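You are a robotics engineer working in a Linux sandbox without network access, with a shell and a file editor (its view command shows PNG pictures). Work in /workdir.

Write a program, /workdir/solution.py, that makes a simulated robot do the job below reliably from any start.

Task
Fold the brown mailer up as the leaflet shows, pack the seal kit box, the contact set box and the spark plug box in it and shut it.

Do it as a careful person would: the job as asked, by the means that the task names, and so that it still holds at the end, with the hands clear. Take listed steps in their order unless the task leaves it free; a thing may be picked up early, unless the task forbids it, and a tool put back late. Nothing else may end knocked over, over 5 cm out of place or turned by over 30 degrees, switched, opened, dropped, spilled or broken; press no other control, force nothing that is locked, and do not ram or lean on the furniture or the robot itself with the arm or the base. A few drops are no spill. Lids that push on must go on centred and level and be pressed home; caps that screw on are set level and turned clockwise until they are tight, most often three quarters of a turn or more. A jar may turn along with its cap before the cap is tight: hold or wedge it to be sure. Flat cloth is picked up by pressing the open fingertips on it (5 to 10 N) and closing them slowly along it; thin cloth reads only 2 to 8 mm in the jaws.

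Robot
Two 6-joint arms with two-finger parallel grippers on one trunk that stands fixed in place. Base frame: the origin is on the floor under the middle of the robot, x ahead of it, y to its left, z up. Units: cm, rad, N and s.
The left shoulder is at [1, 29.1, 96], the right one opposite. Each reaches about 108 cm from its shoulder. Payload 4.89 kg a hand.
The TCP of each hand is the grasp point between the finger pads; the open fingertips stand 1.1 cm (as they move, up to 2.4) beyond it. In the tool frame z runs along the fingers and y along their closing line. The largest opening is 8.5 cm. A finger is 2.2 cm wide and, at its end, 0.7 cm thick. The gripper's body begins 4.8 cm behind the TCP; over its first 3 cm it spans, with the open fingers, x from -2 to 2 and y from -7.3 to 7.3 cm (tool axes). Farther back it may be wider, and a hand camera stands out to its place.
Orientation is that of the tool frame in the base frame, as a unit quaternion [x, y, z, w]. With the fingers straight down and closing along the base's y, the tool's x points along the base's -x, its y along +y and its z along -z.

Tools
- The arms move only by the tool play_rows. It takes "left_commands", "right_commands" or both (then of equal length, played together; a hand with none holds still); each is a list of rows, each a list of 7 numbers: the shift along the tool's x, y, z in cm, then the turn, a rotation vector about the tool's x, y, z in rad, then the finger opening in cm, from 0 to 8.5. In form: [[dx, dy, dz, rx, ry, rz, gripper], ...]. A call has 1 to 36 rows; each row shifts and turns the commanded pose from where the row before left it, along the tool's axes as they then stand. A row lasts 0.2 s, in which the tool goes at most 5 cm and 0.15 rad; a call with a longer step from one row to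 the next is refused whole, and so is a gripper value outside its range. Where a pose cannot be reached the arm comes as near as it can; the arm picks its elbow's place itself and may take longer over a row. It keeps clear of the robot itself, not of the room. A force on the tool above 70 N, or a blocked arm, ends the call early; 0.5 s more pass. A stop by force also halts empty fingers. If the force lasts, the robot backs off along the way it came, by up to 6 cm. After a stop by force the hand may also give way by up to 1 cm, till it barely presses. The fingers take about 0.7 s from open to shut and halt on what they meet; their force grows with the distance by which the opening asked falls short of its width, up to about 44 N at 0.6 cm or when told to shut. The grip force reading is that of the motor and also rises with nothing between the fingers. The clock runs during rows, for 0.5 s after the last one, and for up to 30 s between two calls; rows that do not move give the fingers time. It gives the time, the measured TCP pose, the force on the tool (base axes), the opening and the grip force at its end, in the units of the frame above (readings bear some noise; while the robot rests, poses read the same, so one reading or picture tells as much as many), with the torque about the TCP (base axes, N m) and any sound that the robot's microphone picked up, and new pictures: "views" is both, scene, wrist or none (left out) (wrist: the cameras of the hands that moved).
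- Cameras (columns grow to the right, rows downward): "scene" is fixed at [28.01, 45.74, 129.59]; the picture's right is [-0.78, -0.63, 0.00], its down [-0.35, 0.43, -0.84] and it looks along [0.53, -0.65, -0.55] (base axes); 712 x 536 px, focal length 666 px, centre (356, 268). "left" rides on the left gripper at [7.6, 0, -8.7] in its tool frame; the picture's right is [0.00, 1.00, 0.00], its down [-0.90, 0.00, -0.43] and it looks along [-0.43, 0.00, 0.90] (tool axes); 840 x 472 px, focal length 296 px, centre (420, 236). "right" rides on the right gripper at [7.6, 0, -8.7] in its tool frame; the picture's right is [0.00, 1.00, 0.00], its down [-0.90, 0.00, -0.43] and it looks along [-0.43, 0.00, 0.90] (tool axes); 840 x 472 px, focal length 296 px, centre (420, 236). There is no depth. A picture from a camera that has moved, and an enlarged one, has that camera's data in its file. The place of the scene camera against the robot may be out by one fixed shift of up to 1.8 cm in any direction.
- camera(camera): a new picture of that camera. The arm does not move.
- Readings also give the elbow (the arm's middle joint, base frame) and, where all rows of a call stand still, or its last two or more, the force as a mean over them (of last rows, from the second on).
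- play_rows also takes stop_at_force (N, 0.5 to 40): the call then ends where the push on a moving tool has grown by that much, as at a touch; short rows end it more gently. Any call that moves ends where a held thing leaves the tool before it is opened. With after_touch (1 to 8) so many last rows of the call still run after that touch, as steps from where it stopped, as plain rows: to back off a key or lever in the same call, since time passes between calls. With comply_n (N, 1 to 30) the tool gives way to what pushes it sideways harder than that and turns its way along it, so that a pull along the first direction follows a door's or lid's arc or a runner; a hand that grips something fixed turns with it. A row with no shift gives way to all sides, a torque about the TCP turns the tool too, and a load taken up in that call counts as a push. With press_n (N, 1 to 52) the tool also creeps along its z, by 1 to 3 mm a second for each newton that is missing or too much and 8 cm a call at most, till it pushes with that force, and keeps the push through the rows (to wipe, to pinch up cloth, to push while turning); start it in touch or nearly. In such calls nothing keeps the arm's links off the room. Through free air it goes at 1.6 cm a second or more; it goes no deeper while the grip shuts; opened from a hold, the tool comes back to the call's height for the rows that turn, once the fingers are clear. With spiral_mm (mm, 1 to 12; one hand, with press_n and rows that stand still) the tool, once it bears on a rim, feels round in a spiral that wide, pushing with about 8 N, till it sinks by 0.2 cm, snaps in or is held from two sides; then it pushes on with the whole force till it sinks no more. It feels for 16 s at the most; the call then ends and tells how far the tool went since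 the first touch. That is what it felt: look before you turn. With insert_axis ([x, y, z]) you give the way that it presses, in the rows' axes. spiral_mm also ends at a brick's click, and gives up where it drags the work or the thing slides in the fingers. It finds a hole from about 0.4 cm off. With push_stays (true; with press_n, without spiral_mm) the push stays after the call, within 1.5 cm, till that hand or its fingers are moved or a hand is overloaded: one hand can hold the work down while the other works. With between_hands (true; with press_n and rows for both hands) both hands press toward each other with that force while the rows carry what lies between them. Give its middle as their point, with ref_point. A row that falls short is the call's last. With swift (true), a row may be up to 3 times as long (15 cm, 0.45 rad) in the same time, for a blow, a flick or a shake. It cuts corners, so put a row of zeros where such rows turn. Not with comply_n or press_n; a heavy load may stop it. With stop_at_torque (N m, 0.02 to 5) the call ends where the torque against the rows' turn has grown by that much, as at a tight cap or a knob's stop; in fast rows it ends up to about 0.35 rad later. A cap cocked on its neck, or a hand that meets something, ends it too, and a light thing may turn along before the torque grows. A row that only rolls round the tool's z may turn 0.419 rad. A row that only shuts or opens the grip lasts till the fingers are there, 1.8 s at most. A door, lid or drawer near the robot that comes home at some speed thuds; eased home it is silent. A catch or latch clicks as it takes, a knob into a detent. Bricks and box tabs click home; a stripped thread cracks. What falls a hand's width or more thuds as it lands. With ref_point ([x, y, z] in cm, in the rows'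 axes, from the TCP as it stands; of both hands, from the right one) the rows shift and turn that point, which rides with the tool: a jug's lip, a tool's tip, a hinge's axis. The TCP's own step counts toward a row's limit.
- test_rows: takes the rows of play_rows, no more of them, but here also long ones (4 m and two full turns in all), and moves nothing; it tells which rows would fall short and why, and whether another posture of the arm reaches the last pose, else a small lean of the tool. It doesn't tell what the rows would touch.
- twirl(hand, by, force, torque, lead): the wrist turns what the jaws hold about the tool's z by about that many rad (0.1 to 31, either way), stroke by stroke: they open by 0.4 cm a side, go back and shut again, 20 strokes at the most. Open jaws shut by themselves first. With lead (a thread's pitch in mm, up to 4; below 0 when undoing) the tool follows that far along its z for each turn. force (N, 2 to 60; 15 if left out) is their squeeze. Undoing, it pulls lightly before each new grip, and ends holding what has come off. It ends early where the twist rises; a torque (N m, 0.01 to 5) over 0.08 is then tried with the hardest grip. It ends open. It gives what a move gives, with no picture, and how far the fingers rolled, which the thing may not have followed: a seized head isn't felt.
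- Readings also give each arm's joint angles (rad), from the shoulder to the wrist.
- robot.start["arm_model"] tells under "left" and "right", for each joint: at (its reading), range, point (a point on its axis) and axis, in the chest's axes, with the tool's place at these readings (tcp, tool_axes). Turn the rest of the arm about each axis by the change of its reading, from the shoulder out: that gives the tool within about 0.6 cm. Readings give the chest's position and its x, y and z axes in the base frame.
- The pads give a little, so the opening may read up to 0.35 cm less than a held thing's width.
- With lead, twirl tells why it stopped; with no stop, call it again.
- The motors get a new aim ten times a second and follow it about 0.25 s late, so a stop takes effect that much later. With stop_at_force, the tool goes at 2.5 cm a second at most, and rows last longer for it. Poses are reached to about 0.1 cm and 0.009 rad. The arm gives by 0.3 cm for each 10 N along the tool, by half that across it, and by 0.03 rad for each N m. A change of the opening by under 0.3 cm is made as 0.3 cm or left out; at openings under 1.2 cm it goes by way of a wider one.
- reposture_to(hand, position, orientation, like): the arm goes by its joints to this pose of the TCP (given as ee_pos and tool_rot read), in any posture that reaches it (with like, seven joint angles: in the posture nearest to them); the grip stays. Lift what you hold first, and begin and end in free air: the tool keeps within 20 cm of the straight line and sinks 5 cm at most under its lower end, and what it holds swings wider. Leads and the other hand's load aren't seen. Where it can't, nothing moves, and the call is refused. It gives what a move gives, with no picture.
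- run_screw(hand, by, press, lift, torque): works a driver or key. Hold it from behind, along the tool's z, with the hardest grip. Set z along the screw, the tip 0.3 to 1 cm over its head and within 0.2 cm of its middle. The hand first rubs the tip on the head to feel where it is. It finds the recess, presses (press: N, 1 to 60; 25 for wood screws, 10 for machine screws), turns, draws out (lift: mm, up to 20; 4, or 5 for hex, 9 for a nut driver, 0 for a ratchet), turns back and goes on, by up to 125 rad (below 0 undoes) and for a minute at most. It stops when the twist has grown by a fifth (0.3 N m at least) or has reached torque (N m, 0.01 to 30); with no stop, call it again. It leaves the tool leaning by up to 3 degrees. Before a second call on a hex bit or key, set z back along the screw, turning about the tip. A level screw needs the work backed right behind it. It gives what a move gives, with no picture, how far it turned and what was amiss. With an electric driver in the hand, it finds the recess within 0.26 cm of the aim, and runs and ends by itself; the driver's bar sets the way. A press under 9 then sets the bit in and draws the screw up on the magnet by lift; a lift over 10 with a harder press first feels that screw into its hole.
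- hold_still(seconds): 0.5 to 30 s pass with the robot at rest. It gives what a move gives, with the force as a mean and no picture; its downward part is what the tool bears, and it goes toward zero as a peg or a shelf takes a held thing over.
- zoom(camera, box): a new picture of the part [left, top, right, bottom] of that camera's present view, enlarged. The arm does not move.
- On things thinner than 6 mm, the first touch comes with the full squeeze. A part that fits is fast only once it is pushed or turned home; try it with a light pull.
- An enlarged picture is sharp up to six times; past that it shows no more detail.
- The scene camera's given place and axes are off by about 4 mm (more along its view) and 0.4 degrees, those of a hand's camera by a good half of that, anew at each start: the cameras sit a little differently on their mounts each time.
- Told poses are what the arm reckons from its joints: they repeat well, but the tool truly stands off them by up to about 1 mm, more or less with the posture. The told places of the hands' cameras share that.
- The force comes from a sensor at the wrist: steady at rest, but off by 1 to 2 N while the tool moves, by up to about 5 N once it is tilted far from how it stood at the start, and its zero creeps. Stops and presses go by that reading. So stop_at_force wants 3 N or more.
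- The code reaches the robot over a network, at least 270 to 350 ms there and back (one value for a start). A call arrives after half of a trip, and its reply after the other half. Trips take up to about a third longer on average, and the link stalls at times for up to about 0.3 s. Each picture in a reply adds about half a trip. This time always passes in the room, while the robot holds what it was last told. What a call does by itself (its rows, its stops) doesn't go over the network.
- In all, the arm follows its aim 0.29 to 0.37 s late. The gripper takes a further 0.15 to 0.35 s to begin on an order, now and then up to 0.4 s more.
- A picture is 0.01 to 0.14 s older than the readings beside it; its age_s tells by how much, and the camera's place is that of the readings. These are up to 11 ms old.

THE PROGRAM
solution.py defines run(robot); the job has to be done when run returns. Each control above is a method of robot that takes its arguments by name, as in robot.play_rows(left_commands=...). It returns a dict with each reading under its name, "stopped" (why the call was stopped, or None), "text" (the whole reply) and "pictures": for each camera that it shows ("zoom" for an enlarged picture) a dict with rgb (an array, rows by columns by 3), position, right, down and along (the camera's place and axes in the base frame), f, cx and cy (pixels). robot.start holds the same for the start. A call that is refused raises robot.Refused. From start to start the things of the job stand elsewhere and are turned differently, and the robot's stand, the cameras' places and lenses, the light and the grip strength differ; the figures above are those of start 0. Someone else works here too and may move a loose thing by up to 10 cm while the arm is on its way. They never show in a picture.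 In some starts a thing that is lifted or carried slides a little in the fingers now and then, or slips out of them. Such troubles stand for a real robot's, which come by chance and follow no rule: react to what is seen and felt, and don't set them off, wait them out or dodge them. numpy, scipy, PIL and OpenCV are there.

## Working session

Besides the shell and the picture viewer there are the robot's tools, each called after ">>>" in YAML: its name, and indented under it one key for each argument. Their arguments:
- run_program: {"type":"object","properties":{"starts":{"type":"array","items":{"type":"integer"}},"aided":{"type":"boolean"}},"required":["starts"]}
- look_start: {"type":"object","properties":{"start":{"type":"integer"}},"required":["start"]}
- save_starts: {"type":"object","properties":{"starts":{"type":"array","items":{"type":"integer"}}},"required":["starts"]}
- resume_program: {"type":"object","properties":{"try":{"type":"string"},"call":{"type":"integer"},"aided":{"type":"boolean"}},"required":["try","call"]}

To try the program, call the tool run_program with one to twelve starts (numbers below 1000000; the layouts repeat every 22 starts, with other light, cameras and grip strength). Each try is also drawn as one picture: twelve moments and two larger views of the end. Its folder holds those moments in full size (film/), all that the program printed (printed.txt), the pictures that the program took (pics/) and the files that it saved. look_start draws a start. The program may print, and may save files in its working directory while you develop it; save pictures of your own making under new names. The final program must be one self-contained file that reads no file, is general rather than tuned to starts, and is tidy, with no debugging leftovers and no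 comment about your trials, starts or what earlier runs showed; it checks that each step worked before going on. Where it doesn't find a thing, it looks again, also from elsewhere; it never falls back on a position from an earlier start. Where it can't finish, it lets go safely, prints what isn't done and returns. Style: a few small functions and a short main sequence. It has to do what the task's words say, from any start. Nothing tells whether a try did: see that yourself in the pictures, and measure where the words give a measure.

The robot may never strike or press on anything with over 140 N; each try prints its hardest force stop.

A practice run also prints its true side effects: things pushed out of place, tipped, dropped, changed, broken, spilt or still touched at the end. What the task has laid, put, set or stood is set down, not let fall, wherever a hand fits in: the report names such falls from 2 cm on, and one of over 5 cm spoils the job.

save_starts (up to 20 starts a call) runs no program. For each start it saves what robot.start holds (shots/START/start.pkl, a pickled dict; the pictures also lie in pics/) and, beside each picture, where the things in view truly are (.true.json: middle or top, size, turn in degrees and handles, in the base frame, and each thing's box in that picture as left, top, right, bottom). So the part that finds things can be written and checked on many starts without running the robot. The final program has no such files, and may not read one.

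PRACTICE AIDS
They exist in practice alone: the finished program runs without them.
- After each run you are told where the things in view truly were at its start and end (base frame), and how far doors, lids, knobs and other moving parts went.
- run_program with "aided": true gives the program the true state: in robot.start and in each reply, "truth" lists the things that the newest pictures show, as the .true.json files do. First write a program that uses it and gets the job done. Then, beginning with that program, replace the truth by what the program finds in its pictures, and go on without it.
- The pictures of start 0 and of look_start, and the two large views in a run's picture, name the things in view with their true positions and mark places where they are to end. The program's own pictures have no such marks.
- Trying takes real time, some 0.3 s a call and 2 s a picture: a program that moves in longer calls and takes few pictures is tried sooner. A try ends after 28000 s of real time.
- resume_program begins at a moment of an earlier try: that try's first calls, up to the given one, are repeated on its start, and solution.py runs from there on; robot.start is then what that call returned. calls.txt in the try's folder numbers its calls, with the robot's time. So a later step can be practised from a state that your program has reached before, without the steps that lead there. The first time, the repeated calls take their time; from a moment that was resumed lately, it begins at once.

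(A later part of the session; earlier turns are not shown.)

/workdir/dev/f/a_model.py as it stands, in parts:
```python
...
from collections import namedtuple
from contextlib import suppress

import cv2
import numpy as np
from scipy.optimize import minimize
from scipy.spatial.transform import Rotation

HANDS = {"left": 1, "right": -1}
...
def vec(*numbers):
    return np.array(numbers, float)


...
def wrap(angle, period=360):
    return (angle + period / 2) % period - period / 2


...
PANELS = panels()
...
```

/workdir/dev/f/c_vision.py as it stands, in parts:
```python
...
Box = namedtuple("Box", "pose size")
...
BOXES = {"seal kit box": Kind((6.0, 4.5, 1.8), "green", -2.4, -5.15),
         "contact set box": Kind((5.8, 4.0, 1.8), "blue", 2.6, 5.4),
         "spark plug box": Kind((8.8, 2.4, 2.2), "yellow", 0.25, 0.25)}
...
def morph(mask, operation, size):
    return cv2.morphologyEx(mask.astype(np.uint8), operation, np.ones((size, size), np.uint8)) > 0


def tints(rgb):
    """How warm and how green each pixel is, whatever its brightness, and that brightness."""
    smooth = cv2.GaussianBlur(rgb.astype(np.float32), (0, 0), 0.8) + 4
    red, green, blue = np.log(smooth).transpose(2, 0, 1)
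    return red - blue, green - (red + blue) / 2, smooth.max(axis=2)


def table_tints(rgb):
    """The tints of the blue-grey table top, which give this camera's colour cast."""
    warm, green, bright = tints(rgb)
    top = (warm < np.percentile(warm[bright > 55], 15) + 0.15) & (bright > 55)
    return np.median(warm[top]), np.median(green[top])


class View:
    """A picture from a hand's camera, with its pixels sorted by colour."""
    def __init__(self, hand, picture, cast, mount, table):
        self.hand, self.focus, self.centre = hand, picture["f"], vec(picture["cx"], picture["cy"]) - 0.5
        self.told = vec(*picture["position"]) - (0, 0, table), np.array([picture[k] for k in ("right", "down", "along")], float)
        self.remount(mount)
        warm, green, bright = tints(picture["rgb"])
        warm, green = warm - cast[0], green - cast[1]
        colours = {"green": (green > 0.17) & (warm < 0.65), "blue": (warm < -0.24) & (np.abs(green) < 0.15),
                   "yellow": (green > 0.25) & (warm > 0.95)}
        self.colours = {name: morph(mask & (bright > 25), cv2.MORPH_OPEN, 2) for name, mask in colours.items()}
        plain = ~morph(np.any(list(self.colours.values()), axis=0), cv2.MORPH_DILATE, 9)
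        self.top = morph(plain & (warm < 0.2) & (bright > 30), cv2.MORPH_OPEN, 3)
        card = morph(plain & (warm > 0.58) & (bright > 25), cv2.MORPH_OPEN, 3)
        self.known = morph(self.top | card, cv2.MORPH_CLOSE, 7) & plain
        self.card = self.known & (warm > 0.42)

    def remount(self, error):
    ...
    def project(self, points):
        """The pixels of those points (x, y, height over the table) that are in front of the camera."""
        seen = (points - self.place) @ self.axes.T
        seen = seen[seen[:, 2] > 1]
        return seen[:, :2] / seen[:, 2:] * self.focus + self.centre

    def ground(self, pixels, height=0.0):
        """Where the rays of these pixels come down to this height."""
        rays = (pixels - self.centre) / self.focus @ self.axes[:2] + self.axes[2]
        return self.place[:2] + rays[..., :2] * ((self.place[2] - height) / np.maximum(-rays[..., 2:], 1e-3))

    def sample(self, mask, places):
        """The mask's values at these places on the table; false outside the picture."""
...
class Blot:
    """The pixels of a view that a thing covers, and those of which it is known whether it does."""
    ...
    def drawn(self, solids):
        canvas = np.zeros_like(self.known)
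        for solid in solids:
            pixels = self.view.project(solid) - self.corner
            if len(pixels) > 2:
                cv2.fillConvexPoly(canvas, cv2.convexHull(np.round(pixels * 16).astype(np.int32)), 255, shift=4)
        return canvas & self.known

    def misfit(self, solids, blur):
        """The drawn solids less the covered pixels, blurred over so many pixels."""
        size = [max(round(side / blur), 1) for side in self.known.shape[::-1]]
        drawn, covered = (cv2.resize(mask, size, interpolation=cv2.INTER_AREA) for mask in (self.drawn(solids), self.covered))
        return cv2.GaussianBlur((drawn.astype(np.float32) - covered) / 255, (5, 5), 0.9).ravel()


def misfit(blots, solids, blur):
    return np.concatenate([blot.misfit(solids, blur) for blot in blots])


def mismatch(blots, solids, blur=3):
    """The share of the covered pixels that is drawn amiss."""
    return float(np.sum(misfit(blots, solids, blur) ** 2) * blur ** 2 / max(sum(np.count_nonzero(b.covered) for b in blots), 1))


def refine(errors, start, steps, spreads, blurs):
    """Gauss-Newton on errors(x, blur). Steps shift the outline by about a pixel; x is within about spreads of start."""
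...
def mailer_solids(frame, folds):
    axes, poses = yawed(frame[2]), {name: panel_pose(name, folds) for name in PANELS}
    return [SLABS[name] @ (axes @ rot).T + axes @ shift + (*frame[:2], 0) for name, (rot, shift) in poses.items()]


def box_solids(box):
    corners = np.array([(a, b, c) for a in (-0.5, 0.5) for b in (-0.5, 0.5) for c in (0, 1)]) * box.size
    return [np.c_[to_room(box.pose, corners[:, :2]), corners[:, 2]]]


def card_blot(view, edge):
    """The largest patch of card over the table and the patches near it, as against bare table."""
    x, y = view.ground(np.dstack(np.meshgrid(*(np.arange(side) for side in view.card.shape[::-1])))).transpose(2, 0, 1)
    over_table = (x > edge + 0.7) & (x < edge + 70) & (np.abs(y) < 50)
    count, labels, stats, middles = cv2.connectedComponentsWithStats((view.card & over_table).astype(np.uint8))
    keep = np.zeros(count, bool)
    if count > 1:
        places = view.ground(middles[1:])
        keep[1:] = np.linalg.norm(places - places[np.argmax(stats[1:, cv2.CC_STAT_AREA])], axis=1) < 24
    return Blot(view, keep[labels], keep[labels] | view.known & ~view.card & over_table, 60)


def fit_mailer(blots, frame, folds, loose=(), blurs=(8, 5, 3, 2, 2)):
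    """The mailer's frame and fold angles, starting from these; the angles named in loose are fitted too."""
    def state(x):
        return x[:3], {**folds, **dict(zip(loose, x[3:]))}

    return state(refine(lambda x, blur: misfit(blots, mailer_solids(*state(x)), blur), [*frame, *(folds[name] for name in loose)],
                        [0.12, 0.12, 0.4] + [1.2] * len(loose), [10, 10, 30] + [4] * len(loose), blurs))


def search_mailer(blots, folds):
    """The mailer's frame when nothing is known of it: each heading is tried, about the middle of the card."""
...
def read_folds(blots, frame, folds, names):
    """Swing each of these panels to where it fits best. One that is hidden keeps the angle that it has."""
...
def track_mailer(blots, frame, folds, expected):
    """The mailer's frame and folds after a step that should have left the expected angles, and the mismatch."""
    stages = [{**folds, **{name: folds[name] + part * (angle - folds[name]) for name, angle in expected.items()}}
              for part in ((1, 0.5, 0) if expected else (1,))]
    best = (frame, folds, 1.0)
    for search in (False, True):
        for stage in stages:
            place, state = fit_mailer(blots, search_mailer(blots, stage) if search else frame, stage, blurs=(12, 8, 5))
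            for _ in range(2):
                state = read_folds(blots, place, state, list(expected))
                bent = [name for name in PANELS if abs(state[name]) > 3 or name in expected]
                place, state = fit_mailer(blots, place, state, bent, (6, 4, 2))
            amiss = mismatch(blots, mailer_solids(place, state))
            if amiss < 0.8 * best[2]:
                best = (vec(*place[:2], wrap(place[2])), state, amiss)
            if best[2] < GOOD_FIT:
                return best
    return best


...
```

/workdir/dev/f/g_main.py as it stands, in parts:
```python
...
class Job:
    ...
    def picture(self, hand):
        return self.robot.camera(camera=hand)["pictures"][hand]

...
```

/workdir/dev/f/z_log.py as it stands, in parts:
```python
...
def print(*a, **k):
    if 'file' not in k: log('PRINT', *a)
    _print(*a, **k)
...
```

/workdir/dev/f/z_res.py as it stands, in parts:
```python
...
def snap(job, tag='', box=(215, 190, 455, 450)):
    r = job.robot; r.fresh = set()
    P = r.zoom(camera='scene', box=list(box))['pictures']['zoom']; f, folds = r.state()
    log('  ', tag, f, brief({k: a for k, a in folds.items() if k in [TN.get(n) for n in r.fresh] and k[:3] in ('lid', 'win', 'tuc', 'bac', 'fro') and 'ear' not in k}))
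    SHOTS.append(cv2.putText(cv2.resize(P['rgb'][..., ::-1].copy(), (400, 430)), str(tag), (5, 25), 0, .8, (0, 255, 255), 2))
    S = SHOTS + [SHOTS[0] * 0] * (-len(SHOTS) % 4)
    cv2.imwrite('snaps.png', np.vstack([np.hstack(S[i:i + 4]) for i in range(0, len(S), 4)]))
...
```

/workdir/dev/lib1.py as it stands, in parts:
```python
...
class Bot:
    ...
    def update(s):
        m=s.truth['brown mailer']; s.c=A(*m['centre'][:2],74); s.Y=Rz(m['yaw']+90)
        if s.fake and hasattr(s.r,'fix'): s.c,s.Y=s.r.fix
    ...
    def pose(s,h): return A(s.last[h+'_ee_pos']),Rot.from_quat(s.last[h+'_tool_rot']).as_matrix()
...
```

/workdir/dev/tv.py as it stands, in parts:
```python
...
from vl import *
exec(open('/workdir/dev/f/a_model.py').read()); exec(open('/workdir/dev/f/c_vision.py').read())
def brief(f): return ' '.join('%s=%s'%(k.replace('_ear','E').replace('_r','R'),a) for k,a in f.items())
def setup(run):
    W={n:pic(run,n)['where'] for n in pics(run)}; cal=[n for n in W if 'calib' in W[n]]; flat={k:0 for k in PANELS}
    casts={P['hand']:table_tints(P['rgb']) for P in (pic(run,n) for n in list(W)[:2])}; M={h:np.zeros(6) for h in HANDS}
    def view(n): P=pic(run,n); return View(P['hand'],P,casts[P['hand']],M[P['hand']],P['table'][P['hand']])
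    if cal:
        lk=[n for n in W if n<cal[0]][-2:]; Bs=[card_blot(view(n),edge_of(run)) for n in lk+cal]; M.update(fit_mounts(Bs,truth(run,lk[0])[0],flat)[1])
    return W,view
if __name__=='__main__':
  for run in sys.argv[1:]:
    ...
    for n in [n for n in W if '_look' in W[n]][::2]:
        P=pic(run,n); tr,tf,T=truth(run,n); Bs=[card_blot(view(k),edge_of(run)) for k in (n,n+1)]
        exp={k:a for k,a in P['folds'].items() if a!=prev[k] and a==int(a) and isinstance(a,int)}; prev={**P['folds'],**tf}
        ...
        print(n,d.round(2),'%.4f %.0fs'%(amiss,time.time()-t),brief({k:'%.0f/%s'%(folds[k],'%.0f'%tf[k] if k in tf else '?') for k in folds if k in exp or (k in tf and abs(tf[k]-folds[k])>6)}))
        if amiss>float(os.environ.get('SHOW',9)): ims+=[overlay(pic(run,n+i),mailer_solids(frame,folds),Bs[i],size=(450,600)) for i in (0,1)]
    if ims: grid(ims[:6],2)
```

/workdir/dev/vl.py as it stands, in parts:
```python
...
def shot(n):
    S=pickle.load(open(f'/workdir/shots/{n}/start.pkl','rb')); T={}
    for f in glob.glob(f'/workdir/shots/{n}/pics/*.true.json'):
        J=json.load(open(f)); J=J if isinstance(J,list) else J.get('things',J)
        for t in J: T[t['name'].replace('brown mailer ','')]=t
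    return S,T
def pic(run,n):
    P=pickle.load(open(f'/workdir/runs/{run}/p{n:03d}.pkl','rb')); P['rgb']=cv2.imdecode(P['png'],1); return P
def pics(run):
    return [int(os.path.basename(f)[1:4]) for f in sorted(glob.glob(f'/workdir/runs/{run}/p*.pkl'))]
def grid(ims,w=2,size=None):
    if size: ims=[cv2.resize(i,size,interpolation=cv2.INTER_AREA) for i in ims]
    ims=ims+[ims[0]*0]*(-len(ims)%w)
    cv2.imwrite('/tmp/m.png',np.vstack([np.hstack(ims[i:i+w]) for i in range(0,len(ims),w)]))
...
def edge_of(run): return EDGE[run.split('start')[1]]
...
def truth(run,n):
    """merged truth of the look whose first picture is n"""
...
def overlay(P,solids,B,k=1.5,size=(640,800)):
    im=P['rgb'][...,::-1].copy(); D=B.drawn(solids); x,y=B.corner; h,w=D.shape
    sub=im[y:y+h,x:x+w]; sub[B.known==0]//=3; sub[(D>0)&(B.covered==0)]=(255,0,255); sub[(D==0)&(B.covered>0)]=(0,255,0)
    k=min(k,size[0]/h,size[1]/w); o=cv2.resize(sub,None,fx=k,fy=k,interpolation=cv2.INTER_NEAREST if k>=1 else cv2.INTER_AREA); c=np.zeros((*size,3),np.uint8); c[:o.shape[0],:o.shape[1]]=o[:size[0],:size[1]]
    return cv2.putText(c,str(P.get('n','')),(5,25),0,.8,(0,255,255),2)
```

View /tmp/m.png

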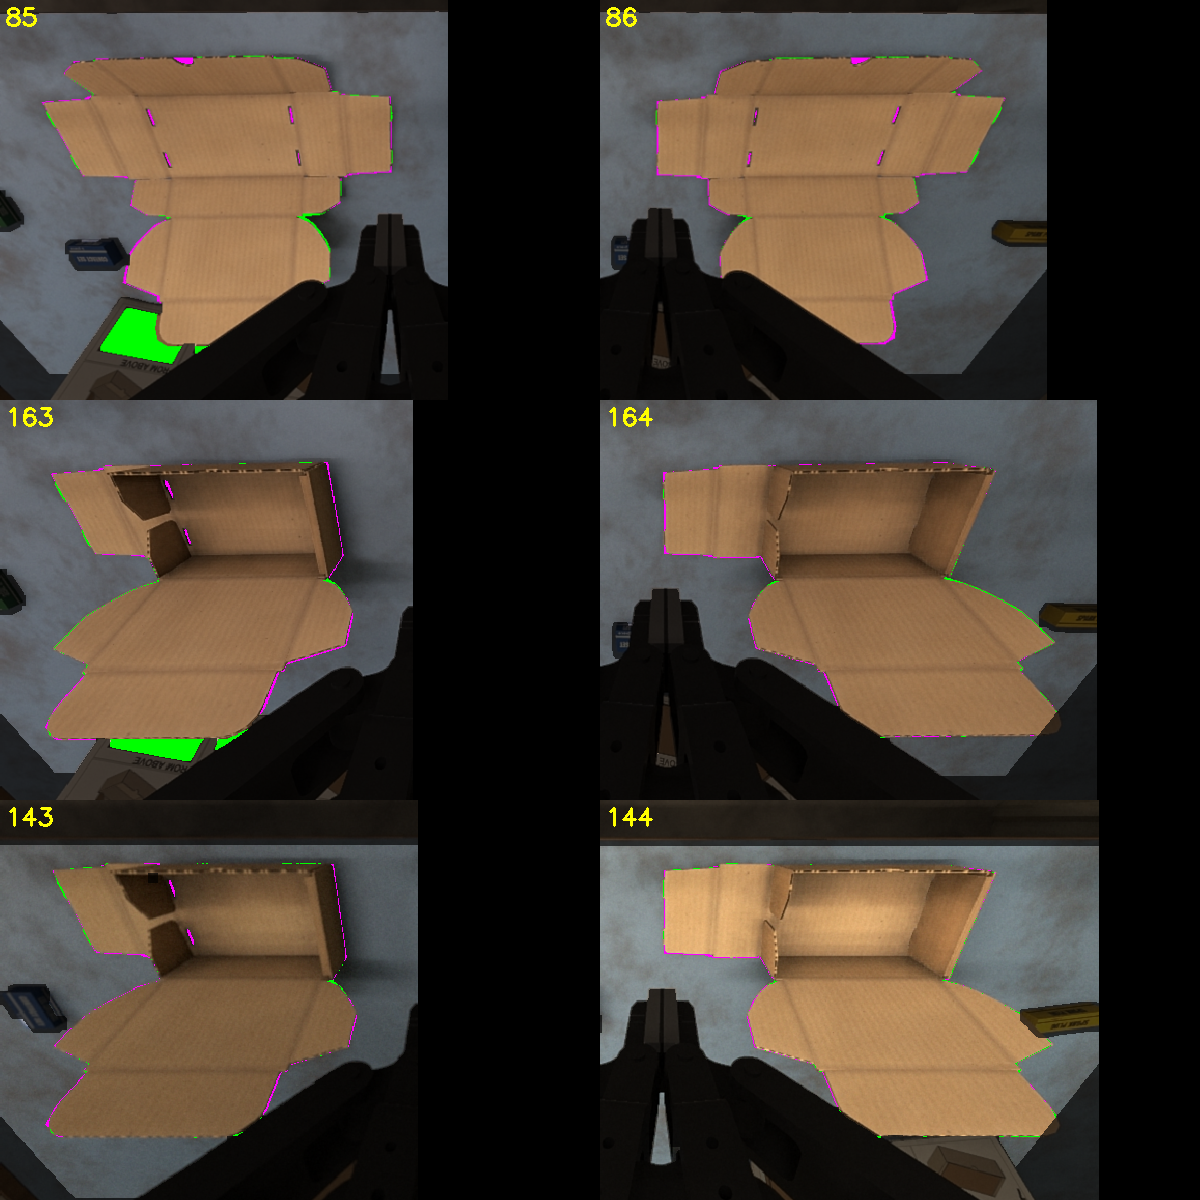

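```bash
cd /workdir/dev; python3 - <<'EOF'
p='f/c_vision.py'; s=open(p).read()
old=s[s.index("def card_blot"):s.index("def fit_mailer")]
new='''def card_blot(view, edge, earlier=None):
    """The largest patch of card over the table and the patches near it, as against bare table.

    What an earlier view showed as clutter, such as the brown drawings on the leaflet, is left out.
    """
    places = view.ground(np.dstack(np.meshgrid(*(np.arange(side) for side in view.card.shape[::-1]))))
    over_table = (places[..., 0] > edge + 0.7) & (places[..., 0] < edge + 70) & (np.abs(places[..., 1]) < 50)
    card = view.card & over_table
    if earlier:
        card[card] = ~earlier.sample(earlier.clutter, places[card])
    count, labels, stats, middles = cv2.connectedComponentsWithStats(card.astype(np.uint8))
    keep = np.zeros(count, bool)
    if count > 1:
        middles = view.ground(middles[1:])
        keep[1:] = np.linalg.norm(middles - middles[np.argmax(stats[1:, cv2.CC_STAT_AREA])], axis=1) < 24
    return Blot(view, keep[labels], keep[labels] | view.known & ~view.card & over_table, 60)


def mark_clutter(view, frame, folds):
    """Note what this view shows in the colour of card, besides the mailer."""
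    everywhere = np.ones_like(view.card)
    mailer = Blot(view, everywhere, everywhere, 0).drawn(mailer_solids(frame, folds))
    view.clutter = morph(view.card & ~morph(mailer, cv2.MORPH_DILATE, 11), cv2.MORPH_DILATE, 21) & (mailer == 0)


'''
s=s.replace(old,new)
s=s.replace("        self.card = self.known & (warm > 0.42)\n","        self.card, self.clutter = self.known & (warm > 0.42), None\n")
s=s.replace('''            for _ in range(2):
                state = read_folds(blots, place, state, list(expected))
                bent = [name for name in PANELS if abs(state[name]) > 3 or name in expected]
                place, state = fit_mailer(blots, place, state, bent, (6, 4, 2))
''','''            bent = [name for name in PANELS if abs(state[name]) > 3 or name in expected]
            for blurs in ((12, 8, 5), (6, 4, 3), (3, 2, 2)):
                place, state = fit_mailer(blots, place, read_folds(blots, place, state, expected), bent, blurs)
''')
open(p,'w').write(s)
p='tv.py'; s=open(p).read()
s=s.replace('''    return W,view
''','''    E={}
    def blot(n):
        V=view(n); return card_blot(V,edge_of(run),E.get(V.hand) if cal and n>cal[0] else None)
    if cal:
        for B in Bs[:2]: mark_clutter(B.view,truth(run,lk[0])[0],flat); E[B.view.hand]=B.view
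    view.blot=blot
    return W,view
''').replace("card_blot(view(k),edge_of(run)) for k in (n,n+1)","view.blot(k) for k in (n,n+1)")
s=s.replace('''        if amiss>float(''','''        if 'IP' in os.environ:
            nxt=[k for k in W if k>n+1]; nxt=nxt[:min([i for i,k in enumerate(nxt) if '_look' in W[k]]+[99])]; ip=[k for k in nxt if 'in_place' in W[k]][:2]
            if ip:
                B2=[view.blot(k) for k in ip]; out=[]
                for sh in ((0,0,0),(2,0,0),(0,2,0),(-2,0,0),(7,3,0),(-3,-8,0)):
                    f0=frame+sh; f1,st=fit_mailer(B2,f0,folds,[k for k in PANELS if abs(folds[k])>3],(16,10,6,4))
                    out.append('%.1f/%.3f/%.3f'%(np.linalg.norm((f1-f0)[:2]),mismatch(B2,mailer_solids(f1,st)),mismatch(B2,mailer_solids(f0,folds),12)))
                print('    IP',ip,*out,[int(np.count_nonzero(b.covered)/1000) for b in B2])
        if amiss>float(''')
open(p,'w').write(s)
EOF
IP=1 python3 tv.py 032_start20 032_start13
```

```text
== 032_start20
2 [0.06 0.04 0.4 ] 0.0016 1s 
13 [0.04 0.03 0.41] 0.0014 0s 
28 [0.03 0.01 0.39] 0.0014 0s 
    IP [32, 33] 0.1/0.014/0.006 2.1/0.015/0.074 1.9/0.015/0.081 2.0/0.015/0.071 4.4/0.164/0.346 4.6/0.315/0.367 [61, 136]
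38 [-0.02  0.02 -0.12] 0.0017 0s 
    IP [42, 43] 0.2/0.010/0.003 2.2/0.010/0.068 2.0/0.010/0.109 1.8/0.010/0.063 5.7/0.130/0.405 4.1/0.369/0.504 [57, 109]
48 [-0.04 -0.05  0.08] 0.0024 0s 
    IP [52, 53] 0.2/0.013/0.005 2.1/0.014/0.116 1.9/0.013/0.100 1.9/0.014/0.097 4.3/0.320/0.589 4.3/0.395/0.446 [65, 111]
58 [0.05 0.   0.03] 0.0023 0s 
    IP [69, 70] 0.1/0.005/0.001 2.0/0.005/0.038 2.1/0.005/0.018 2.0/0.005/0.045 6.8/0.030/0.213 6.1/0.054/0.246 [53, 206]
85 [ 0.08  0.01 -0.09] 0.0023 1s front=41/? back=38/?
    IP [89, 90] 0.1/0.004/0.006 2.1/0.004/0.244 1.9/0.004/0.071 1.9/0.004/0.124 5.7/0.265/0.708 4.0/0.213/0.252 [15, 145]
98 [0.04 0.01 0.16] 0.0018 1s back=81/? lid=-17/? backE=-35/-34 backER=-36/?
    IP [102, 103] 0.2/0.003/0.002 2.1/0.003/0.125 2.0/0.003/0.049 1.9/0.003/0.040 5.5/0.295/0.581 6.4/0.080/0.248 [22, 181]
110 [0.05 0.01 0.15] 0.0018 1s front=85/? frontE=-35/-36 frontER=-35/-36
    IP [114, 115] 0.1/0.003/0.002 2.0/0.003/0.096 2.1/0.003/0.113 2.0/0.003/0.103 3.8/0.176/0.356 5.3/0.126/0.212 [41, 178]
123 [-0.02 -0.02 -0.08] 0.0015 1s frontE=92/91 backE=89/89
    IP [127, 128] 0.1/0.015/0.009 2.0/0.015/0.104 1.9/0.015/0.091 2.0/0.015/0.098 4.1/0.197/0.410 4.3/0.391/0.535 [160, 43]
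136 [ 0.04  0.01 -0.04] 0.0011 1s frontER=92/89 backER=88/88
    IP [140, 141] 0.1/0.001/0.001 2.0/0.001/0.074 2.1/0.001/0.073 2.0/0.001/0.076 6.8/0.146/0.411 6.6/0.104/0.262 [66, 166]
163 [ 0.06 -0.01  0.18] 0.0012 1s outer=89/90 top=89/80 inner=90/99
    IP [167, 168] 0.1/0.005/0.002 2.1/0.005/0.075 1.9/0.005/0.119 1.9/0.005/0.073 5.2/0.137/0.374 5.5/0.339/0.620 [136, 69]
189 [0.11 0.01 0.28] 0.0007 1s top=89/80 inner=90/99 outerR=90/90 topR=90/92 innerR=90/87
    IP [201] 0.2/0.000/0.003 2.3/0.000/0.165 2.1/0.000/0.160 1.7/0.002/0.222 5.2/0.227/0.555 5.9/0.424/0.839 [82]
210 [ 0.12 -0.01  0.31] 0.0008 1s top=88/80 inner=90/99
    IP [222] 1.2/0.009/0.173 2.3/0.009/0.223 0.8/0.009/0.066 2.6/0.017/0.443 5.1/0.240/0.505 5.2/0.692/1.191 [68]
224 [ 0.12 -0.02  0.37] 0.0007 1s top=87/80 inner=90/99
    IP [228] 0.2/0.005/0.004 2.2/0.005/0.182 1.9/0.005/0.199 1.8/0.008/0.237 4.9/0.349/0.540 1.5/0.906/1.194 [75]
237 [ 0.12 -0.01  0.33] 0.0010 1s top=87/80 inner=90/99
    IP [249] 1.2/0.001/0.213 1.7/0.001/0.252 3.0/0.001/0.499 3.1/0.023/0.429 5.5/0.277/0.589 5.3/0.448/1.174 [72]
251 [0.12 0.   0.12] 0.0008 1s top=87/80
    IP [255] 0.2/0.001/0.003 2.2/0.001/0.207 2.1/0.001/0.229 1.8/0.003/0.283 6.4/0.192/0.564 4.4/0.597/1.297 [69]
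263 [ 0.14 -0.01  0.12] 0.0011 1s inner=90/99
    IP [267, 268] 0.1/0.042/0.029 1.9/0.044/0.200 2.1/0.042/0.127 1.9/0.042/0.186 2.8/0.439/0.772 5.7/0.225/0.572 [45, 19]
282 [ 0.06 -0.02  0.1 ] 0.0020 1s tuck=56/55 wing=45/44 inner=90/99 wingR=44/44
    IP [286, 287] 0.0/0.002/0.000 2.0/0.002/0.104 2.0/0.002/0.068 2.0/0.002/0.080 6.1/0.153/0.774 8.0/0.097/0.515 [16, 15]
== 032_start13
2 [ 0.1   0.24 -0.13] 0.0019 1s 
13 [0.1  0.19 0.02] 0.0020 0s 
28 [0.09 0.19 0.03] 0.0020 0s 
    IP [32, 33] 0.0/0.046/0.027 2.0/0.046/0.117 2.0/0.046/0.123 2.0/0.046/0.109 4.3/0.316/0.575 4.3/0.384/0.427 [54, 118]
38 [ 0.07  0.18 -0.  ] 0.0007 0s 
    IP [49, 50] 0.1/0.001/0.000 1.9/0.001/0.014 2.0/0.001/0.015 2.1/0.001/0.021 6.3/0.021/0.173 6.3/0.062/0.188 [43, 206]
65 [0.1  0.15 0.13] 0.0017 1s front=40/? back=38/?
    IP [69, 70] 0.2/0.005/0.002 2.0/0.006/0.226 2.2/0.005/0.057 2.0/0.005/0.049 5.8/0.261/0.689 4.8/0.181/0.199 [14, 159]
78 [ 0.06  0.14 -0.03] 0.0010 1s back=80/? lid=-16/? backE=-35/-33 backER=-34/-33
    IP [82, 83] 0.2/0.003/0.001 2.1/0.003/0.066 2.2/0.003/0.047 1.9/0.003/0.036 5.5/0.267/0.537 6.6/0.072/0.229 [25, 186]
90 [0.08 0.15 0.11] 0.0013 1s front=85/? frontE=-35/-36 frontER=-35/-36
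    IP [94, 95] 0.1/0.004/0.002 2.0/0.004/0.083 2.1/0.004/0.092 2.0/0.004/0.045 3.7/0.165/0.334 7.2/0.049/0.119 [41, 180]
103 [ 0.1   0.23 -0.1 ] 0.0012 1s frontE=92/90 backE=91/89
    IP [107, 108] 0.1/0.028/0.019 1.9/0.028/0.098 1.9/0.028/0.096 2.0/0.028/0.074 4.4/0.179/0.388 4.0/0.385/0.530 [173, 44]
116 [ 0.07  0.16 -0.08] 0.0010 1s frontER=91/88 backER=88/88
    IP [120, 121] 0.2/0.001/0.001 2.0/0.001/0.064 2.2/0.001/0.075 2.0/0.001/0.053 6.8/0.136/0.406 6.8/0.080/0.203 [66, 166]
```

```bash
cd /workdir/dev; python3 - <<'EOF'
p='f/c_vision.py'; s=open(p).read()
s=s.replace('''        warm, green, bright = tints(picture["rgb"])
        warm, green = warm - cast[0], green - cast[1]
''','''        warm, green, bright = tints(picture["rgb"])
        warm, green, self.bright = warm - cast[0], green - cast[1], bright
''')
s+='''

def box_blots(view, colour, edge):
    """The patches of this colour that lie over the table and are of a box's size. Glare and print count as unknown."""
    count, labels, stats, middles = cv2.connectedComponentsWithStats(morph(view.colours[colour], cv2.MORPH_CLOSE, 13).astype(np.uint8))
    for label in 1 + np.argsort(-stats[1:, cv2.CC_STAT_AREA])[:4]:
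        hull = cv2.convexHull(np.argwhere(labels == label)[:, ::-1].astype(np.int32))
        x, y = view.ground(middles[label], 1.5)
        if (stats[label, cv2.CC_STAT_AREA] > 80 and edge < x < edge + 65 and abs(y) < 55
                and 5 < cv2.contourArea(view.ground(hull[:, 0], 1.5).astype(np.float32)) < 90):
            covered = cv2.fillConvexPoly(np.zeros(labels.shape, np.uint8), hull, 1) > 0
            around = view.bright[view.top & morph(covered, cv2.MORPH_DILATE, 81)]
            glare = view.bright > 1.3 * np.median(around) if len(around) > 500 else ~view.card
            rim = morph(covered, cv2.MORPH_DILATE, 13) & morph(view.known, cv2.MORPH_DILATE, 11) & ~view.known
            yield vec(x, y), Blot(view, covered, covered | view.card | (view.top | rim) & ~glare, 50)


def find_box(views, kind, edge):
    """The box, lying flat or on its side, from the view that shows it best; None if no view shows enough of it."""
    length, width, height = kind.size
    best = (0.45, None)
    for view in views:
        for middle, blot in box_blots(view, kind.colour, edge):
            for size, bonus in (((length, width, height), 0), ((length, height, width), -0.08)):
                for yaw in (0, 45, 90, 135):
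                    box = Box(refine(lambda x, blur: blot.misfit(box_solids(Box(x, size)), blur), [*middle, yaw],
                                     [0.1, 0.1, 2], [5, 5, 90], (6, 6, 4, 3, 2, 2)), size)
                    area = cv2.contourArea(cv2.convexHull(view.project(box_solids(box)[0]).astype(np.float32)))
                    score = min(np.count_nonzero(blot.covered) / area, 0.9) - 3 * mismatch([blot], box_solids(box), 2) + bonus
                    best = max(best, (score, box), key=lambda entry: entry[0])
    return best[1]


def table_edge(views):
    """Where the table top begins; its edge lies square to the robot."""
    xs, ys = np.arange(30, 80, 0.2), np.arange(-45, 45, 0.5)
    places = np.dstack(np.meshgrid(xs, ys, indexing="ij")).reshape(-1, 2)
    share = np.any([view.sample(view.top, places) for view in views], axis=0).reshape(len(xs), -1).mean(axis=1)
    return float(xs[np.argmax(np.lib.stride_tricks.sliding_window_view(share, 15).min(axis=1) > 0.25)])


'''
open(p,'w').write(s)
EOF
cat > tb.py <<'EOF'
import sys; sys.path.insert(0,'/workdir/dev'); a=sys.argv[1:]; sys.argv=sys.argv[:1]
from tv import *
EDGES = [57,57,47,47,57,62,57,52,52,57,57,57,57,52,57,42,42,47,52,52,46,52]
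def rep(Vs,T,edge):
    out=[]
    for nm,k in BOXES.items():
        b=find_box(Vs,k,edge); t=T.get(nm)
        if b is None: out.append(nm[:2]+(':NONE' if t else ':-'))
        elif not t: out.append(nm[:2]+':?%s'%b.pose[:2].round().astype(int))
        else:
            d=b.pose[:2]-t['centre'][:2]; dy=wrap(b.pose[2]-t['yaw'],180); out.append('%s:%.1f,%.1f,%.0f%s%s'%(nm[:2],*d,dy,'' if b.size==k.size else ' SIDE',' <<<' if np.hypot(*d)>.8 or abs(dy)>8 else ''))
    return ' '.join(out)
if a[0]=='shots':
    for n in list(range(26))+[44,45]:
        S,T=shot(n); Vs=[View(h,S['pictures'][h],table_tints(S['pictures'][h]['rgb']),np.zeros(6),74) for h in HANDS]; t=time.time()
        e=table_edge(Vs); Bs=[card_blot(V,e) for V in Vs]; flat={k:0 for k in PANELS}; fr,_,am=track_mailer(Bs,search_mailer(Bs,flat),flat,{}); m=T['brown mailer']
        print(n,'edge %.1f'%(e-EDGES[n%22]),wrap(fr-[*m['centre'][:2],m['yaw']+90]).round(1),'%.3f'%am,rep(Vs,T,e),'%.0fs'%(time.time()-t))
else:
  for run in a:
    W,view=setup(run); print('==',run); T={}
    for n in W:
        T.update(pic(run,n)['truth']); 
        if '_find' in W[n]: print(n,'find',rep([view(n)],pic(run,n)['truth'],edge_of(run)))
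        elif '_look' in W[n] and pic(run,n)['hand']=='left': T.update(truth(run,n)[2]); print(n,'look',rep([view(n),view(n+1)],T,edge_of(run)))
EOF
python3 tb.py shots
```

```text
0 edge 0.2 [-0.2  0.2 -0.3] 0.003 se:0.3,0.3,3 co:0.2,0.4,5 sp:-0.1,0.3,-1 2s
1 edge -0.0 [-0.3 -0.  -0.3] 0.003 se:0.0,0.5,1 co:0.3,-0.1,-1 sp:0.4,-0.0,-3 2s
2 edge 0.2 [ 0.1 -0.1 -0.1] 0.003 se:0.4,0.1,0 co:0.3,0.0,-0 sp:0.6,0.2,-1 2s
3 edge -0.0 [-0.1 -0.1  0.4] 0.004 se:0.6,0.1,-1 co:0.4,0.1,-0 sp:0.5,0.1,1 2s
4 edge 0.4 [ 0.2  0.  -0.3] 0.003 se:0.1,0.1,-0 co:0.1,0.2,2 sp:0.7,0.2,-2 2s
5 edge -0.0 [-0.1  0.  -0.3] 0.012 se:0.5,0.1,0 co:0.4,0.1,2 sp:-0.1,0.2,0 3s
6 edge -0.2 [-0.1 -0.   0. ] 0.006 se:0.0,0.4,0 co:0.0,0.3,-0 sp:-0.2,0.7,1 2s
7 edge 0.2 [ 0.2 -0.   0.2] 0.004 se:0.3,0.2,0 co:0.6,0.1,-6 sp:0.2,-0.1,-1 2s
8 edge 0.2 [ 0.1 -0.   0.2] 0.007 se:0.3,0.0,1 co:0.6,0.3,1 sp:0.3,-0.3,0 3s
9 edge 0.2 [-0.  -0.2 -0.5] 0.004 se:0.2,0.1,-0 co:0.3,0.1,2 sp:0.8,-0.2,-2 2s
10 edge -0.2 [-0.4  0.3 -0.2] 0.019 se:-0.3,0.3,1 co:0.3,0.5,1 sp:-0.5,0.8,-3 <<< 3s
11 edge -0.2 [-0.1  0.2 -0.2] 0.006 se:0.0,0.3,-0 co:-0.0,0.1,-0 sp:-0.2,0.9,-3 <<< 2s
12 edge 0.2 [0.2 0.3 0.3] 0.004 se:0.6,0.4,0 co:0.5,0.4,-0 sp:0.7,1.1,2 <<< 2s
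13 edge 0.4 [0.3 0.4 0. ] 0.004 se:1.0,0.2,-2 <<< co:1.6,0.9,5 <<< sp:1.0,1.9,1 <<< 2s
14 edge -0.2 [-0.1 -0.   0.4] 0.009 se:-0.6,0.2,0 co:-0.6,0.2,-3 sp:0.8,-0.0,-1 3s
15 edge 5.2 [0.1 0.1 0. ] 0.004 se:0.4,0.1,0 co:0.5,0.4,3 sp:0.3,0.2,-0 2s
16 edge 0.2 [ 0.1 -0.1  0.1] 0.004 se:0.5,0.3,-2 co:0.3,0.2,1 sp:0.4,0.3,-3 2s
17 edge 0.4 [0.4 0.2 0.3] 0.008 se:0.7,0.0,-1 co:0.8,-0.2,-1 <<< sp:0.8,1.1,-1 <<< 3s
18 edge 0.2 [-0.  -0.5  0.2] 0.005 se:-0.2,-0.3,0 co:-0.0,-0.3,-0 sp:0.8,-0.4,-1 <<< 2s
19 edge 0.2 [ 0.1  0.  -0.7] 0.007 se:-0.1,0.2,4 co:0.2,0.3,-1 sp:0.1,0.2,-1 3s
20 edge 3.8 [0.4 0.1 0.3] 0.003 se:0.3,0.4,-0 co:0.5,0.4,3 sp:0.6,0.1,-0 2s
21 edge -0.0 [-0.1  0.1  0.4] 0.007 se:0.2,0.1,0 co:-0.2,1.0,2 <<< sp:-0.3,0.2,0 3s
22 edge 0.4 [ 0.2  0.3 -0.2] 0.002 se:0.6,0.3,-2 co:0.7,0.7,2 <<< sp:0.6,0.5,-1 2s
23 edge -0.0 [-0.4  0.3  0. ] 0.005 se:0.4,0.6,2 co:0.3,0.5,1 sp:-0.2,0.4,4 2s
24 edge 0.2 [-0.2 -0.2 -0.3] 0.004 se:-0.0,-0.1,-0 co:-0.1,-0.1,-0 sp:-0.3,-0.4,-2 2s
25 edge 0.2 [-0.1 -0.   0.3] 0.004 se:0.2,0.1,-1 co:0.3,0.3,0 sp:0.2,0.3,-1 2s
44 edge 0.2 [-0.  -0.3 -0.3] 0.003 se:0.6,-0.2,-1 co:0.0,-0.2,3 sp:0.4,0.2,2 2s
45 edge 0.2 [-0.2 -0.  -0.2] 0.001 se:0.2,0.1,-2 co:0.2,0.2,-0 sp:0.4,0.1,-1 2s
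```

```bash
cd /workdir/dev; python3 tb.py 032_start20 032_start5 | awk '/find/||/==/||NR%4==0' | cut -c1-110; cat > /tmp/t7.py <<'EOF'
import sys; sys.path.insert(0,'/workdir/dev'); a=sys.argv[1:]; sys.argv=sys.argv[:1]
from tv import *
ims=[]
for s in a:
    run,n,k=s.split(':'); n=int(n); W,view=setup(run); V=view(n); kind=[v for nm,v in BOXES.items() if nm[:2]==k][0]
    b=find_box([V],kind,edge_of(run)); B=next(box_blots(V,kind.colour,edge_of(run)))[1]
    x,y=B.corner; h,w=B.known.shape; raw=pic(run,n)['rgb'][y:y+h,x:x+w,::-1]; kk=min(300/h,400/w); c=np.zeros((300,400,3),np.uint8); r=cv2.resize(raw,None,fx=kk,fy=kk); c[:r.shape[0],:r.shape[1]]=r[:300,:400]
    ims+=[c,overlay(pic(run,n),box_solids(b) if b else [],B,k=9,size=(300,400))]
grid(ims,4)
EOF
```

```text
== 032_start20
17 find se:-0.0,0.0,-0 co:NONE sp:NONE
58 look se:0.2,0.0,-1 co:0.5,-0.3,3 sp:0.2,0.1,0
123 look se:0.0,0.1,0 co:NONE sp:0.2,0.1,-0
193 find se:-0.1,0.0,-0 co:0.4,0.1,2 sp:NONE
208 find se:0.1,-0.1,0 co:0.5,-0.0,-1 sp:0.2,0.4,-2
214 find se:NONE co:0.0,-0.0,0 sp:NONE
224 look se:0.5,0.8,4 <<< co:NONE sp:0.2,0.1,1
235 find se:0.3,-0.0,1 co:0.3,0.3,4 sp:0.2,0.4,-2
241 find se:NONE co:NONE sp:NONE
251 look se:0.4,0.6,3 co:0.5,0.7,-0 <<< sp:NONE
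261 find se:0.2,-0.2,0 co:0.2,0.2,3 sp:0.2,0.1,0
== 032_start5
17 find se:0.2,0.2,-0 co:0.1,0.1,0 sp:NONE
28 look se:0.5,-0.1,1 co:0.3,0.2,-1 sp:0.2,0.3,-0
90 look se:NONE co:0.4,0.2,-0 sp:0.3,1.0,-1 <<<
168 look se:NONE co:0.3,0.2,-0 sp:0.2,0.3,1
172 find se:0.0,0.1,-0 co:0.1,0.1,-1 sp:NONE
185 find se:0.1,0.2,-0 co:0.1,0.1,-1 sp:NONE
200 find se:0.3,0.0,-0 co:0.2,0.2,-1 sp:0.3,0.5,-1
206 find se:NONE co:0.1,0.2,-0 sp:NONE
221 find se:0.3,-0.0,0 co:0.3,0.4,3 sp:0.3,0.5,-1
223 look se:0.4,0.9,5 <<< co:0.3,0.9,2 <<< sp:0.2,0.3,0
227 find se:NONE co:NONE sp:0.3,0.2,3 SIDE
240 find se:NONE co:NONE sp:0.3,0.0,3 SIDE
250 look se:0.4,0.7,1 <<< co:0.3,0.7,-2 sp:NONE
260 find se:0.2,-0.0,0 co:0.1,0.4,2 sp:0.2,0.3,0
```

```bash
cd /workdir/dev; python3 /tmp/t7.py 032_start20:241:sp 032_start5:227:sp 032_start20:235:co 032_start20:261:sp 032_start20:58:co 032_start5:206:co
```

```text
(no output)
```

View /tmp/m.png

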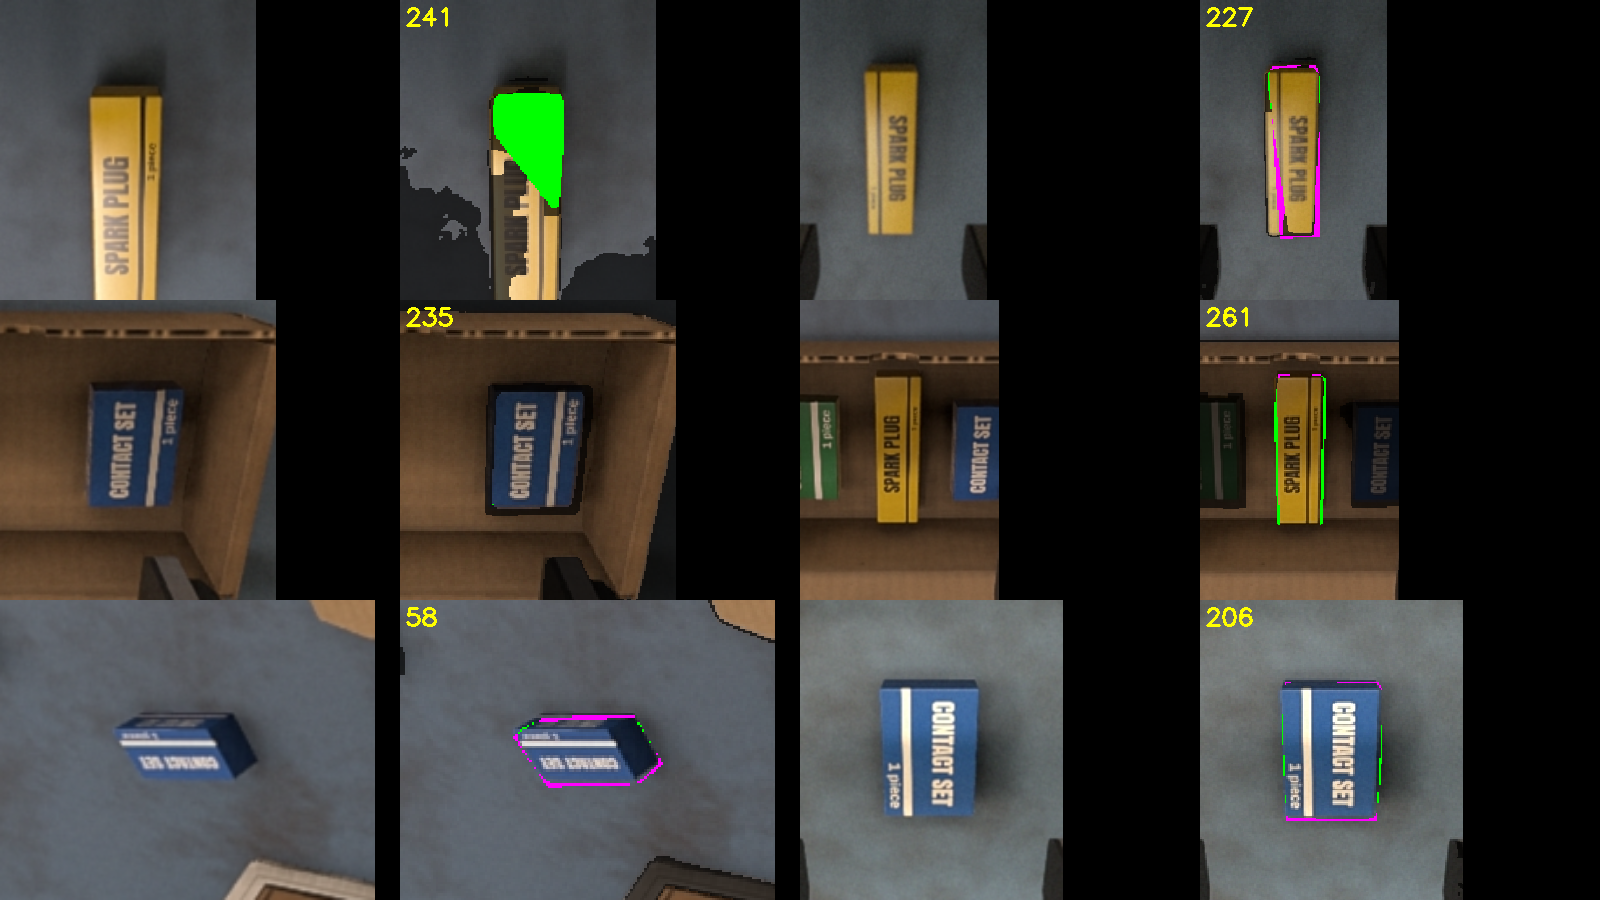

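```bash
cd /workdir/dev; grep -h heard ../runs/032_*/log.txt | sed 's/ t[0-9]* .*heard/ heard/' | cut -c1-100; python3 - <<'EOF'
p='f/c_vision.py'; s=open(p).read()
old=s[s.index("def box_blots"):s.index("def table_edge")]
new='''def box_blots(view, colour, edge):
    """The patches of this colour that lie over the table and are of a box's size. Glare counts as unknown."""
    patches = morph(view.colours[colour], cv2.MORPH_CLOSE, 13).astype(np.uint8)
    count, labels, stats, middles = cv2.connectedComponentsWithStats(patches)
    for label in 1 + np.argsort(-stats[1:, cv2.CC_STAT_AREA])[:4]:
        hull = cv2.convexHull(np.argwhere(labels == label)[:, ::-1].astype(np.int32))
        x, y = view.ground(middles[label], 1.5)
        if (stats[label, cv2.CC_STAT_AREA] > 80 and edge < x < edge + 65 and abs(y) < 55
                and 4 < cv2.contourArea(view.ground(hull[:, 0], 1.5).astype(np.float32)) < 90):
            covered = cv2.fillConvexPoly(np.zeros_like(patches), hull, 1) > 0
            around = view.bright[view.known & morph(covered, cv2.MORPH_DILATE, 61)]
            shade = view.bright / (np.median(around) if len(around) else 100)
            yield vec(x, y), Blot(view, covered, covered | (view.known | (shade > 0.65)) & (shade < 1.3), 90)


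def find_box(views, kind, edge):
    """The box, lying flat or on its side, from the view that shows it best; None if no view shows enough of it."""
    length, width, height = kind.size
    sizes = [kind.size] + [(length, height, width)] * (width - height > 1)
    best = (0.2, None)
    for view in views:
        for (middle, blot), size, yaw in product(box_blots(view, kind.colour, edge), sizes, (0, 45, 90, 135)):
            box = Box(refine(lambda x, blur: blot.misfit(box_solids(Box(x, size)), blur), [*middle, yaw],
                             [0.1, 0.1, 2], [5, 5, 90], (12, 8, 6, 4, 3, 2, 2)), size)
            area = cv2.contourArea(cv2.convexHull(view.project(box_solids(box)[0]).astype(np.float32)))
            shown = min(np.count_nonzero(blot.covered) / area, 0.9) if size == kind.size else 0.6
            best = max(best, (shown - 3 * mismatch([blot], box_solids(box), 2), box), key=lambda entry: entry[0])
    return best[1]


'''
s=s.replace(old,new)
s=s.replace('''        colours = {"green": (green > 0.17) & (warm < 0.65), "blue": (warm < -0.24) & (np.abs(green) < 0.15),
                   "yellow": (green > 0.25) & (warm > 0.95)}
''','''        colours = {"green": (green > 0.13) & (warm < 0.5), "blue": (warm < -0.22) & (np.abs(green) < 0.13),
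                   "yellow": (green > 0.17 * np.maximum(warm, 0.75)) & (warm > 0.55)}
''')
s=s.replace("shown = min(np.count_nonzero(blot.covered) / area, 0.9) if size == kind.size else 0.6","shown = min(np.count_nonzero(blot.covered) / area, 0.9) * (1 if size == kind.size else 0.7)")
open(p,'w').write(s)
p='f/a_model.py'; s=open(p).read()
s=s.replace("from contextlib import suppress\n","from contextlib import suppress\nfrom itertools import product\n").replace("from scipy.optimize import minimize\n","")
open(p,'w').write(s)
EOF
python3 tb.py 032_start20 032_start5 032_start16 032_start13 | awk '/find/||/==/||/SIDE/||NR%5==0' | cut -c1-110; python3 tb.py shots | grep -c "<<<\|NONE\|SIDE"
```

```text
167 roll_side:27 heard: click, click
192 roll_side:26 heard: click, click
160 roll_side:27 heard: click, click
185 roll_side:26 heard: click, click
140 roll_side:27 heard: click, click
164 roll_side:26 heard: click, click
== 032_start20
17 find se:-0.0,0.0,0 co:NONE sp:NONE
28 look se:0.0,0.0,-0 co:0.3,0.1,0 sp:0.1,0.1,-0
98 look se:0.1,0.1,-0 co:1.4,-0.6,-84 <<< sp:0.2,0.2,-1
189 look se:0.1,0.0,-1 co:1.7,-0.5,-77 <<< sp:0.2,0.2,-1
193 find se:-0.1,0.0,-0 co:1.3,1.0,-89 <<< sp:NONE
208 find se:0.1,-0.1,0 co:0.4,0.0,-1 sp:0.2,0.4,-1
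214 find se:NONE co:0.0,-0.0,0 sp:NONE
224 look se:0.4,-1.0,-1 <<< co:NONE sp:0.2,0.2,-0
235 find se:0.2,-0.0,-0 co:0.1,0.3,-1 sp:0.3,0.5,-1
241 find se:NONE co:NONE sp:0.1,0.1,-0
261 find se:0.1,-0.2,0 co:0.1,0.1,-2 sp:0.2,0.1,0
== 032_start5
13 look se:0.4,-0.0,2 co:0.2,0.2,1 sp:0.2,0.4,0
17 find se:0.2,0.2,0 co:0.1,0.2,-1 sp:NONE
78 look se:NONE co:0.3,0.2,-1 sp:0.3,1.0,-0 <<<
168 look se:NONE co:0.3,0.2,0 sp:0.2,0.4,1
172 find se:0.0,0.1,-0 co:0.1,0.1,-1 sp:NONE
185 find se:0.1,0.2,-0 co:0.1,0.1,-1 sp:NONE
200 find se:0.1,-0.0,0 co:0.1,0.3,1 sp:0.2,0.6,-0
202 look se:0.3,-1.0,-2 <<< co:0.3,0.2,-0 sp:0.2,0.4,0
206 find se:NONE co:0.1,0.2,-0 sp:NONE
221 find se:0.2,-0.0,0 co:0.1,0.4,-1 sp:0.3,0.6,-0
227 find se:NONE co:NONE sp:0.1,0.2,1
236 look se:0.4,-1.0,0 <<< co:0.1,1.1,0 <<< sp:0.3,0.3,-0
240 find se:NONE co:NONE sp:0.1,0.1,-0
260 find se:0.1,-0.0,0 co:0.0,0.4,-0 sp:0.2,0.3,0
281 look se:0.3,-1.0,-2 <<< co:0.2,1.0,-0 <<< sp:0.3,0.7,1
== 032_start16
17 find se:-0.0,-0.1,1 co:NONE sp:NONE
28 look se:0.5,-0.4,-3 co:0.2,-0.2,1 sp:0.7,0.3,-2
32 find se:NONE co:NONE sp:0.3,-0.1,-1
44 find se:NONE co:NONE sp:0.2,-0.1,-1
65 look se:0.4,-0.4,-1 co:0.1,-0.1,1 sp:0.6,0.4,1
143 look se:-0.2,0.3,89 <<< co:0.1,-0.1,1 sp:0.6,0.3,-0
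200 find se:0.1,-0.0,-0 co:NONE sp:NONE
== 032_start13
17 find se:NONE co:0.1,0.1,0 sp:NONE
38 look se:0.5,-0.1,2 co:0.5,-0.0,5 sp:0.6,0.9,-0 <<<
116 look se:0.4,-0.1,0 co:0.6,0.1,1 sp:0.6,0.9,-0 <<<
10
```

```bash
cd /workdir/dev; python3 - <<'EOF'
from vl import *
for run in sorted(os.listdir('/workdir/runs')):
    if run[:3] not in('030','031','032'): continue
    last={}; out=[]
    for n in pics(run):
        P=pic(run,n)
        for k in ('seal kit box','contact set box','spark plug box','brown mailer'):
            if k in P['truth']:
                c=np.array(P['truth'][k]['centre'][:2])
                if k in last and np.hypot(*(c-last[k]))>1.5: out.append('%d%s:%s%.0f'%(n,P['where'][1:4],k[:2],np.hypot(*(c-last[k]))))
                last[k]=c
    print(run,*out)
EOF
grep -n "pick:20\|slide_blank:2[0-9]" ../runs/032_start13/log.txt ../runs/032_start16/log.txt | cut -c1-60
```

```text
030_start13 28loo:co30 38loo:br5 96loo:br2
030_start20 28loo:se9 38loo:br12 48loo:br2 78loo:br5
031_start13
031_start16 28loo:se9 43loo:sp9 53loo:br6
031_start20 28loo:se9 38loo:br11 48loo:br4 58loo:br2
031_start5 28loo:co9 38loo:br3
032_start13 28loo:co30 38loo:br5
032_start16 28loo:se9 55loo:sp9 65loo:br6 208in_:se31 208in_:br15 210loo:se20 214in_:se34
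032_start20 28loo:se9 38loo:br11 48loo:br5 58loo:br2 201in_:se37 208fin:se3 222in_:co34 224loo:co25 228in_:co26 235fin:co3 249in_:co2 249in_:sp37 251loo:sp22 255in_:sp23
032_start5 28loo:co9 38loo:br3 181loo:se9 193in_:se20 200fin:se3 214in_:co39 221fin:co3 248in_:co2 248in_:sp35 248in_:br2 250loo:sp22 254in_:sp23
../runs/032_start13/log.txt:17:21 pick:20 t34 L F[0,0,0] R [
../runs/032_start13/log.txt:28:36 slide_blank:20 t62 L [9.7,
../runs/032_start16/log.txt:17:21 pick:20 t34 L F[-1,-1,-1] 
../runs/032_start16/log.txt:30:36 pick:20 t59 L [21.5,18.6,4
../runs/032_start16/log.txt:41:48 pick:20 t79 L [21.6,18.6,4
../runs/032_start16/log.txt:52:63 slide_blank:20 t107 L [14.
../runs/032_start16/log.txt:159:204 pick:20 t443 L F[0,0,0] 
```

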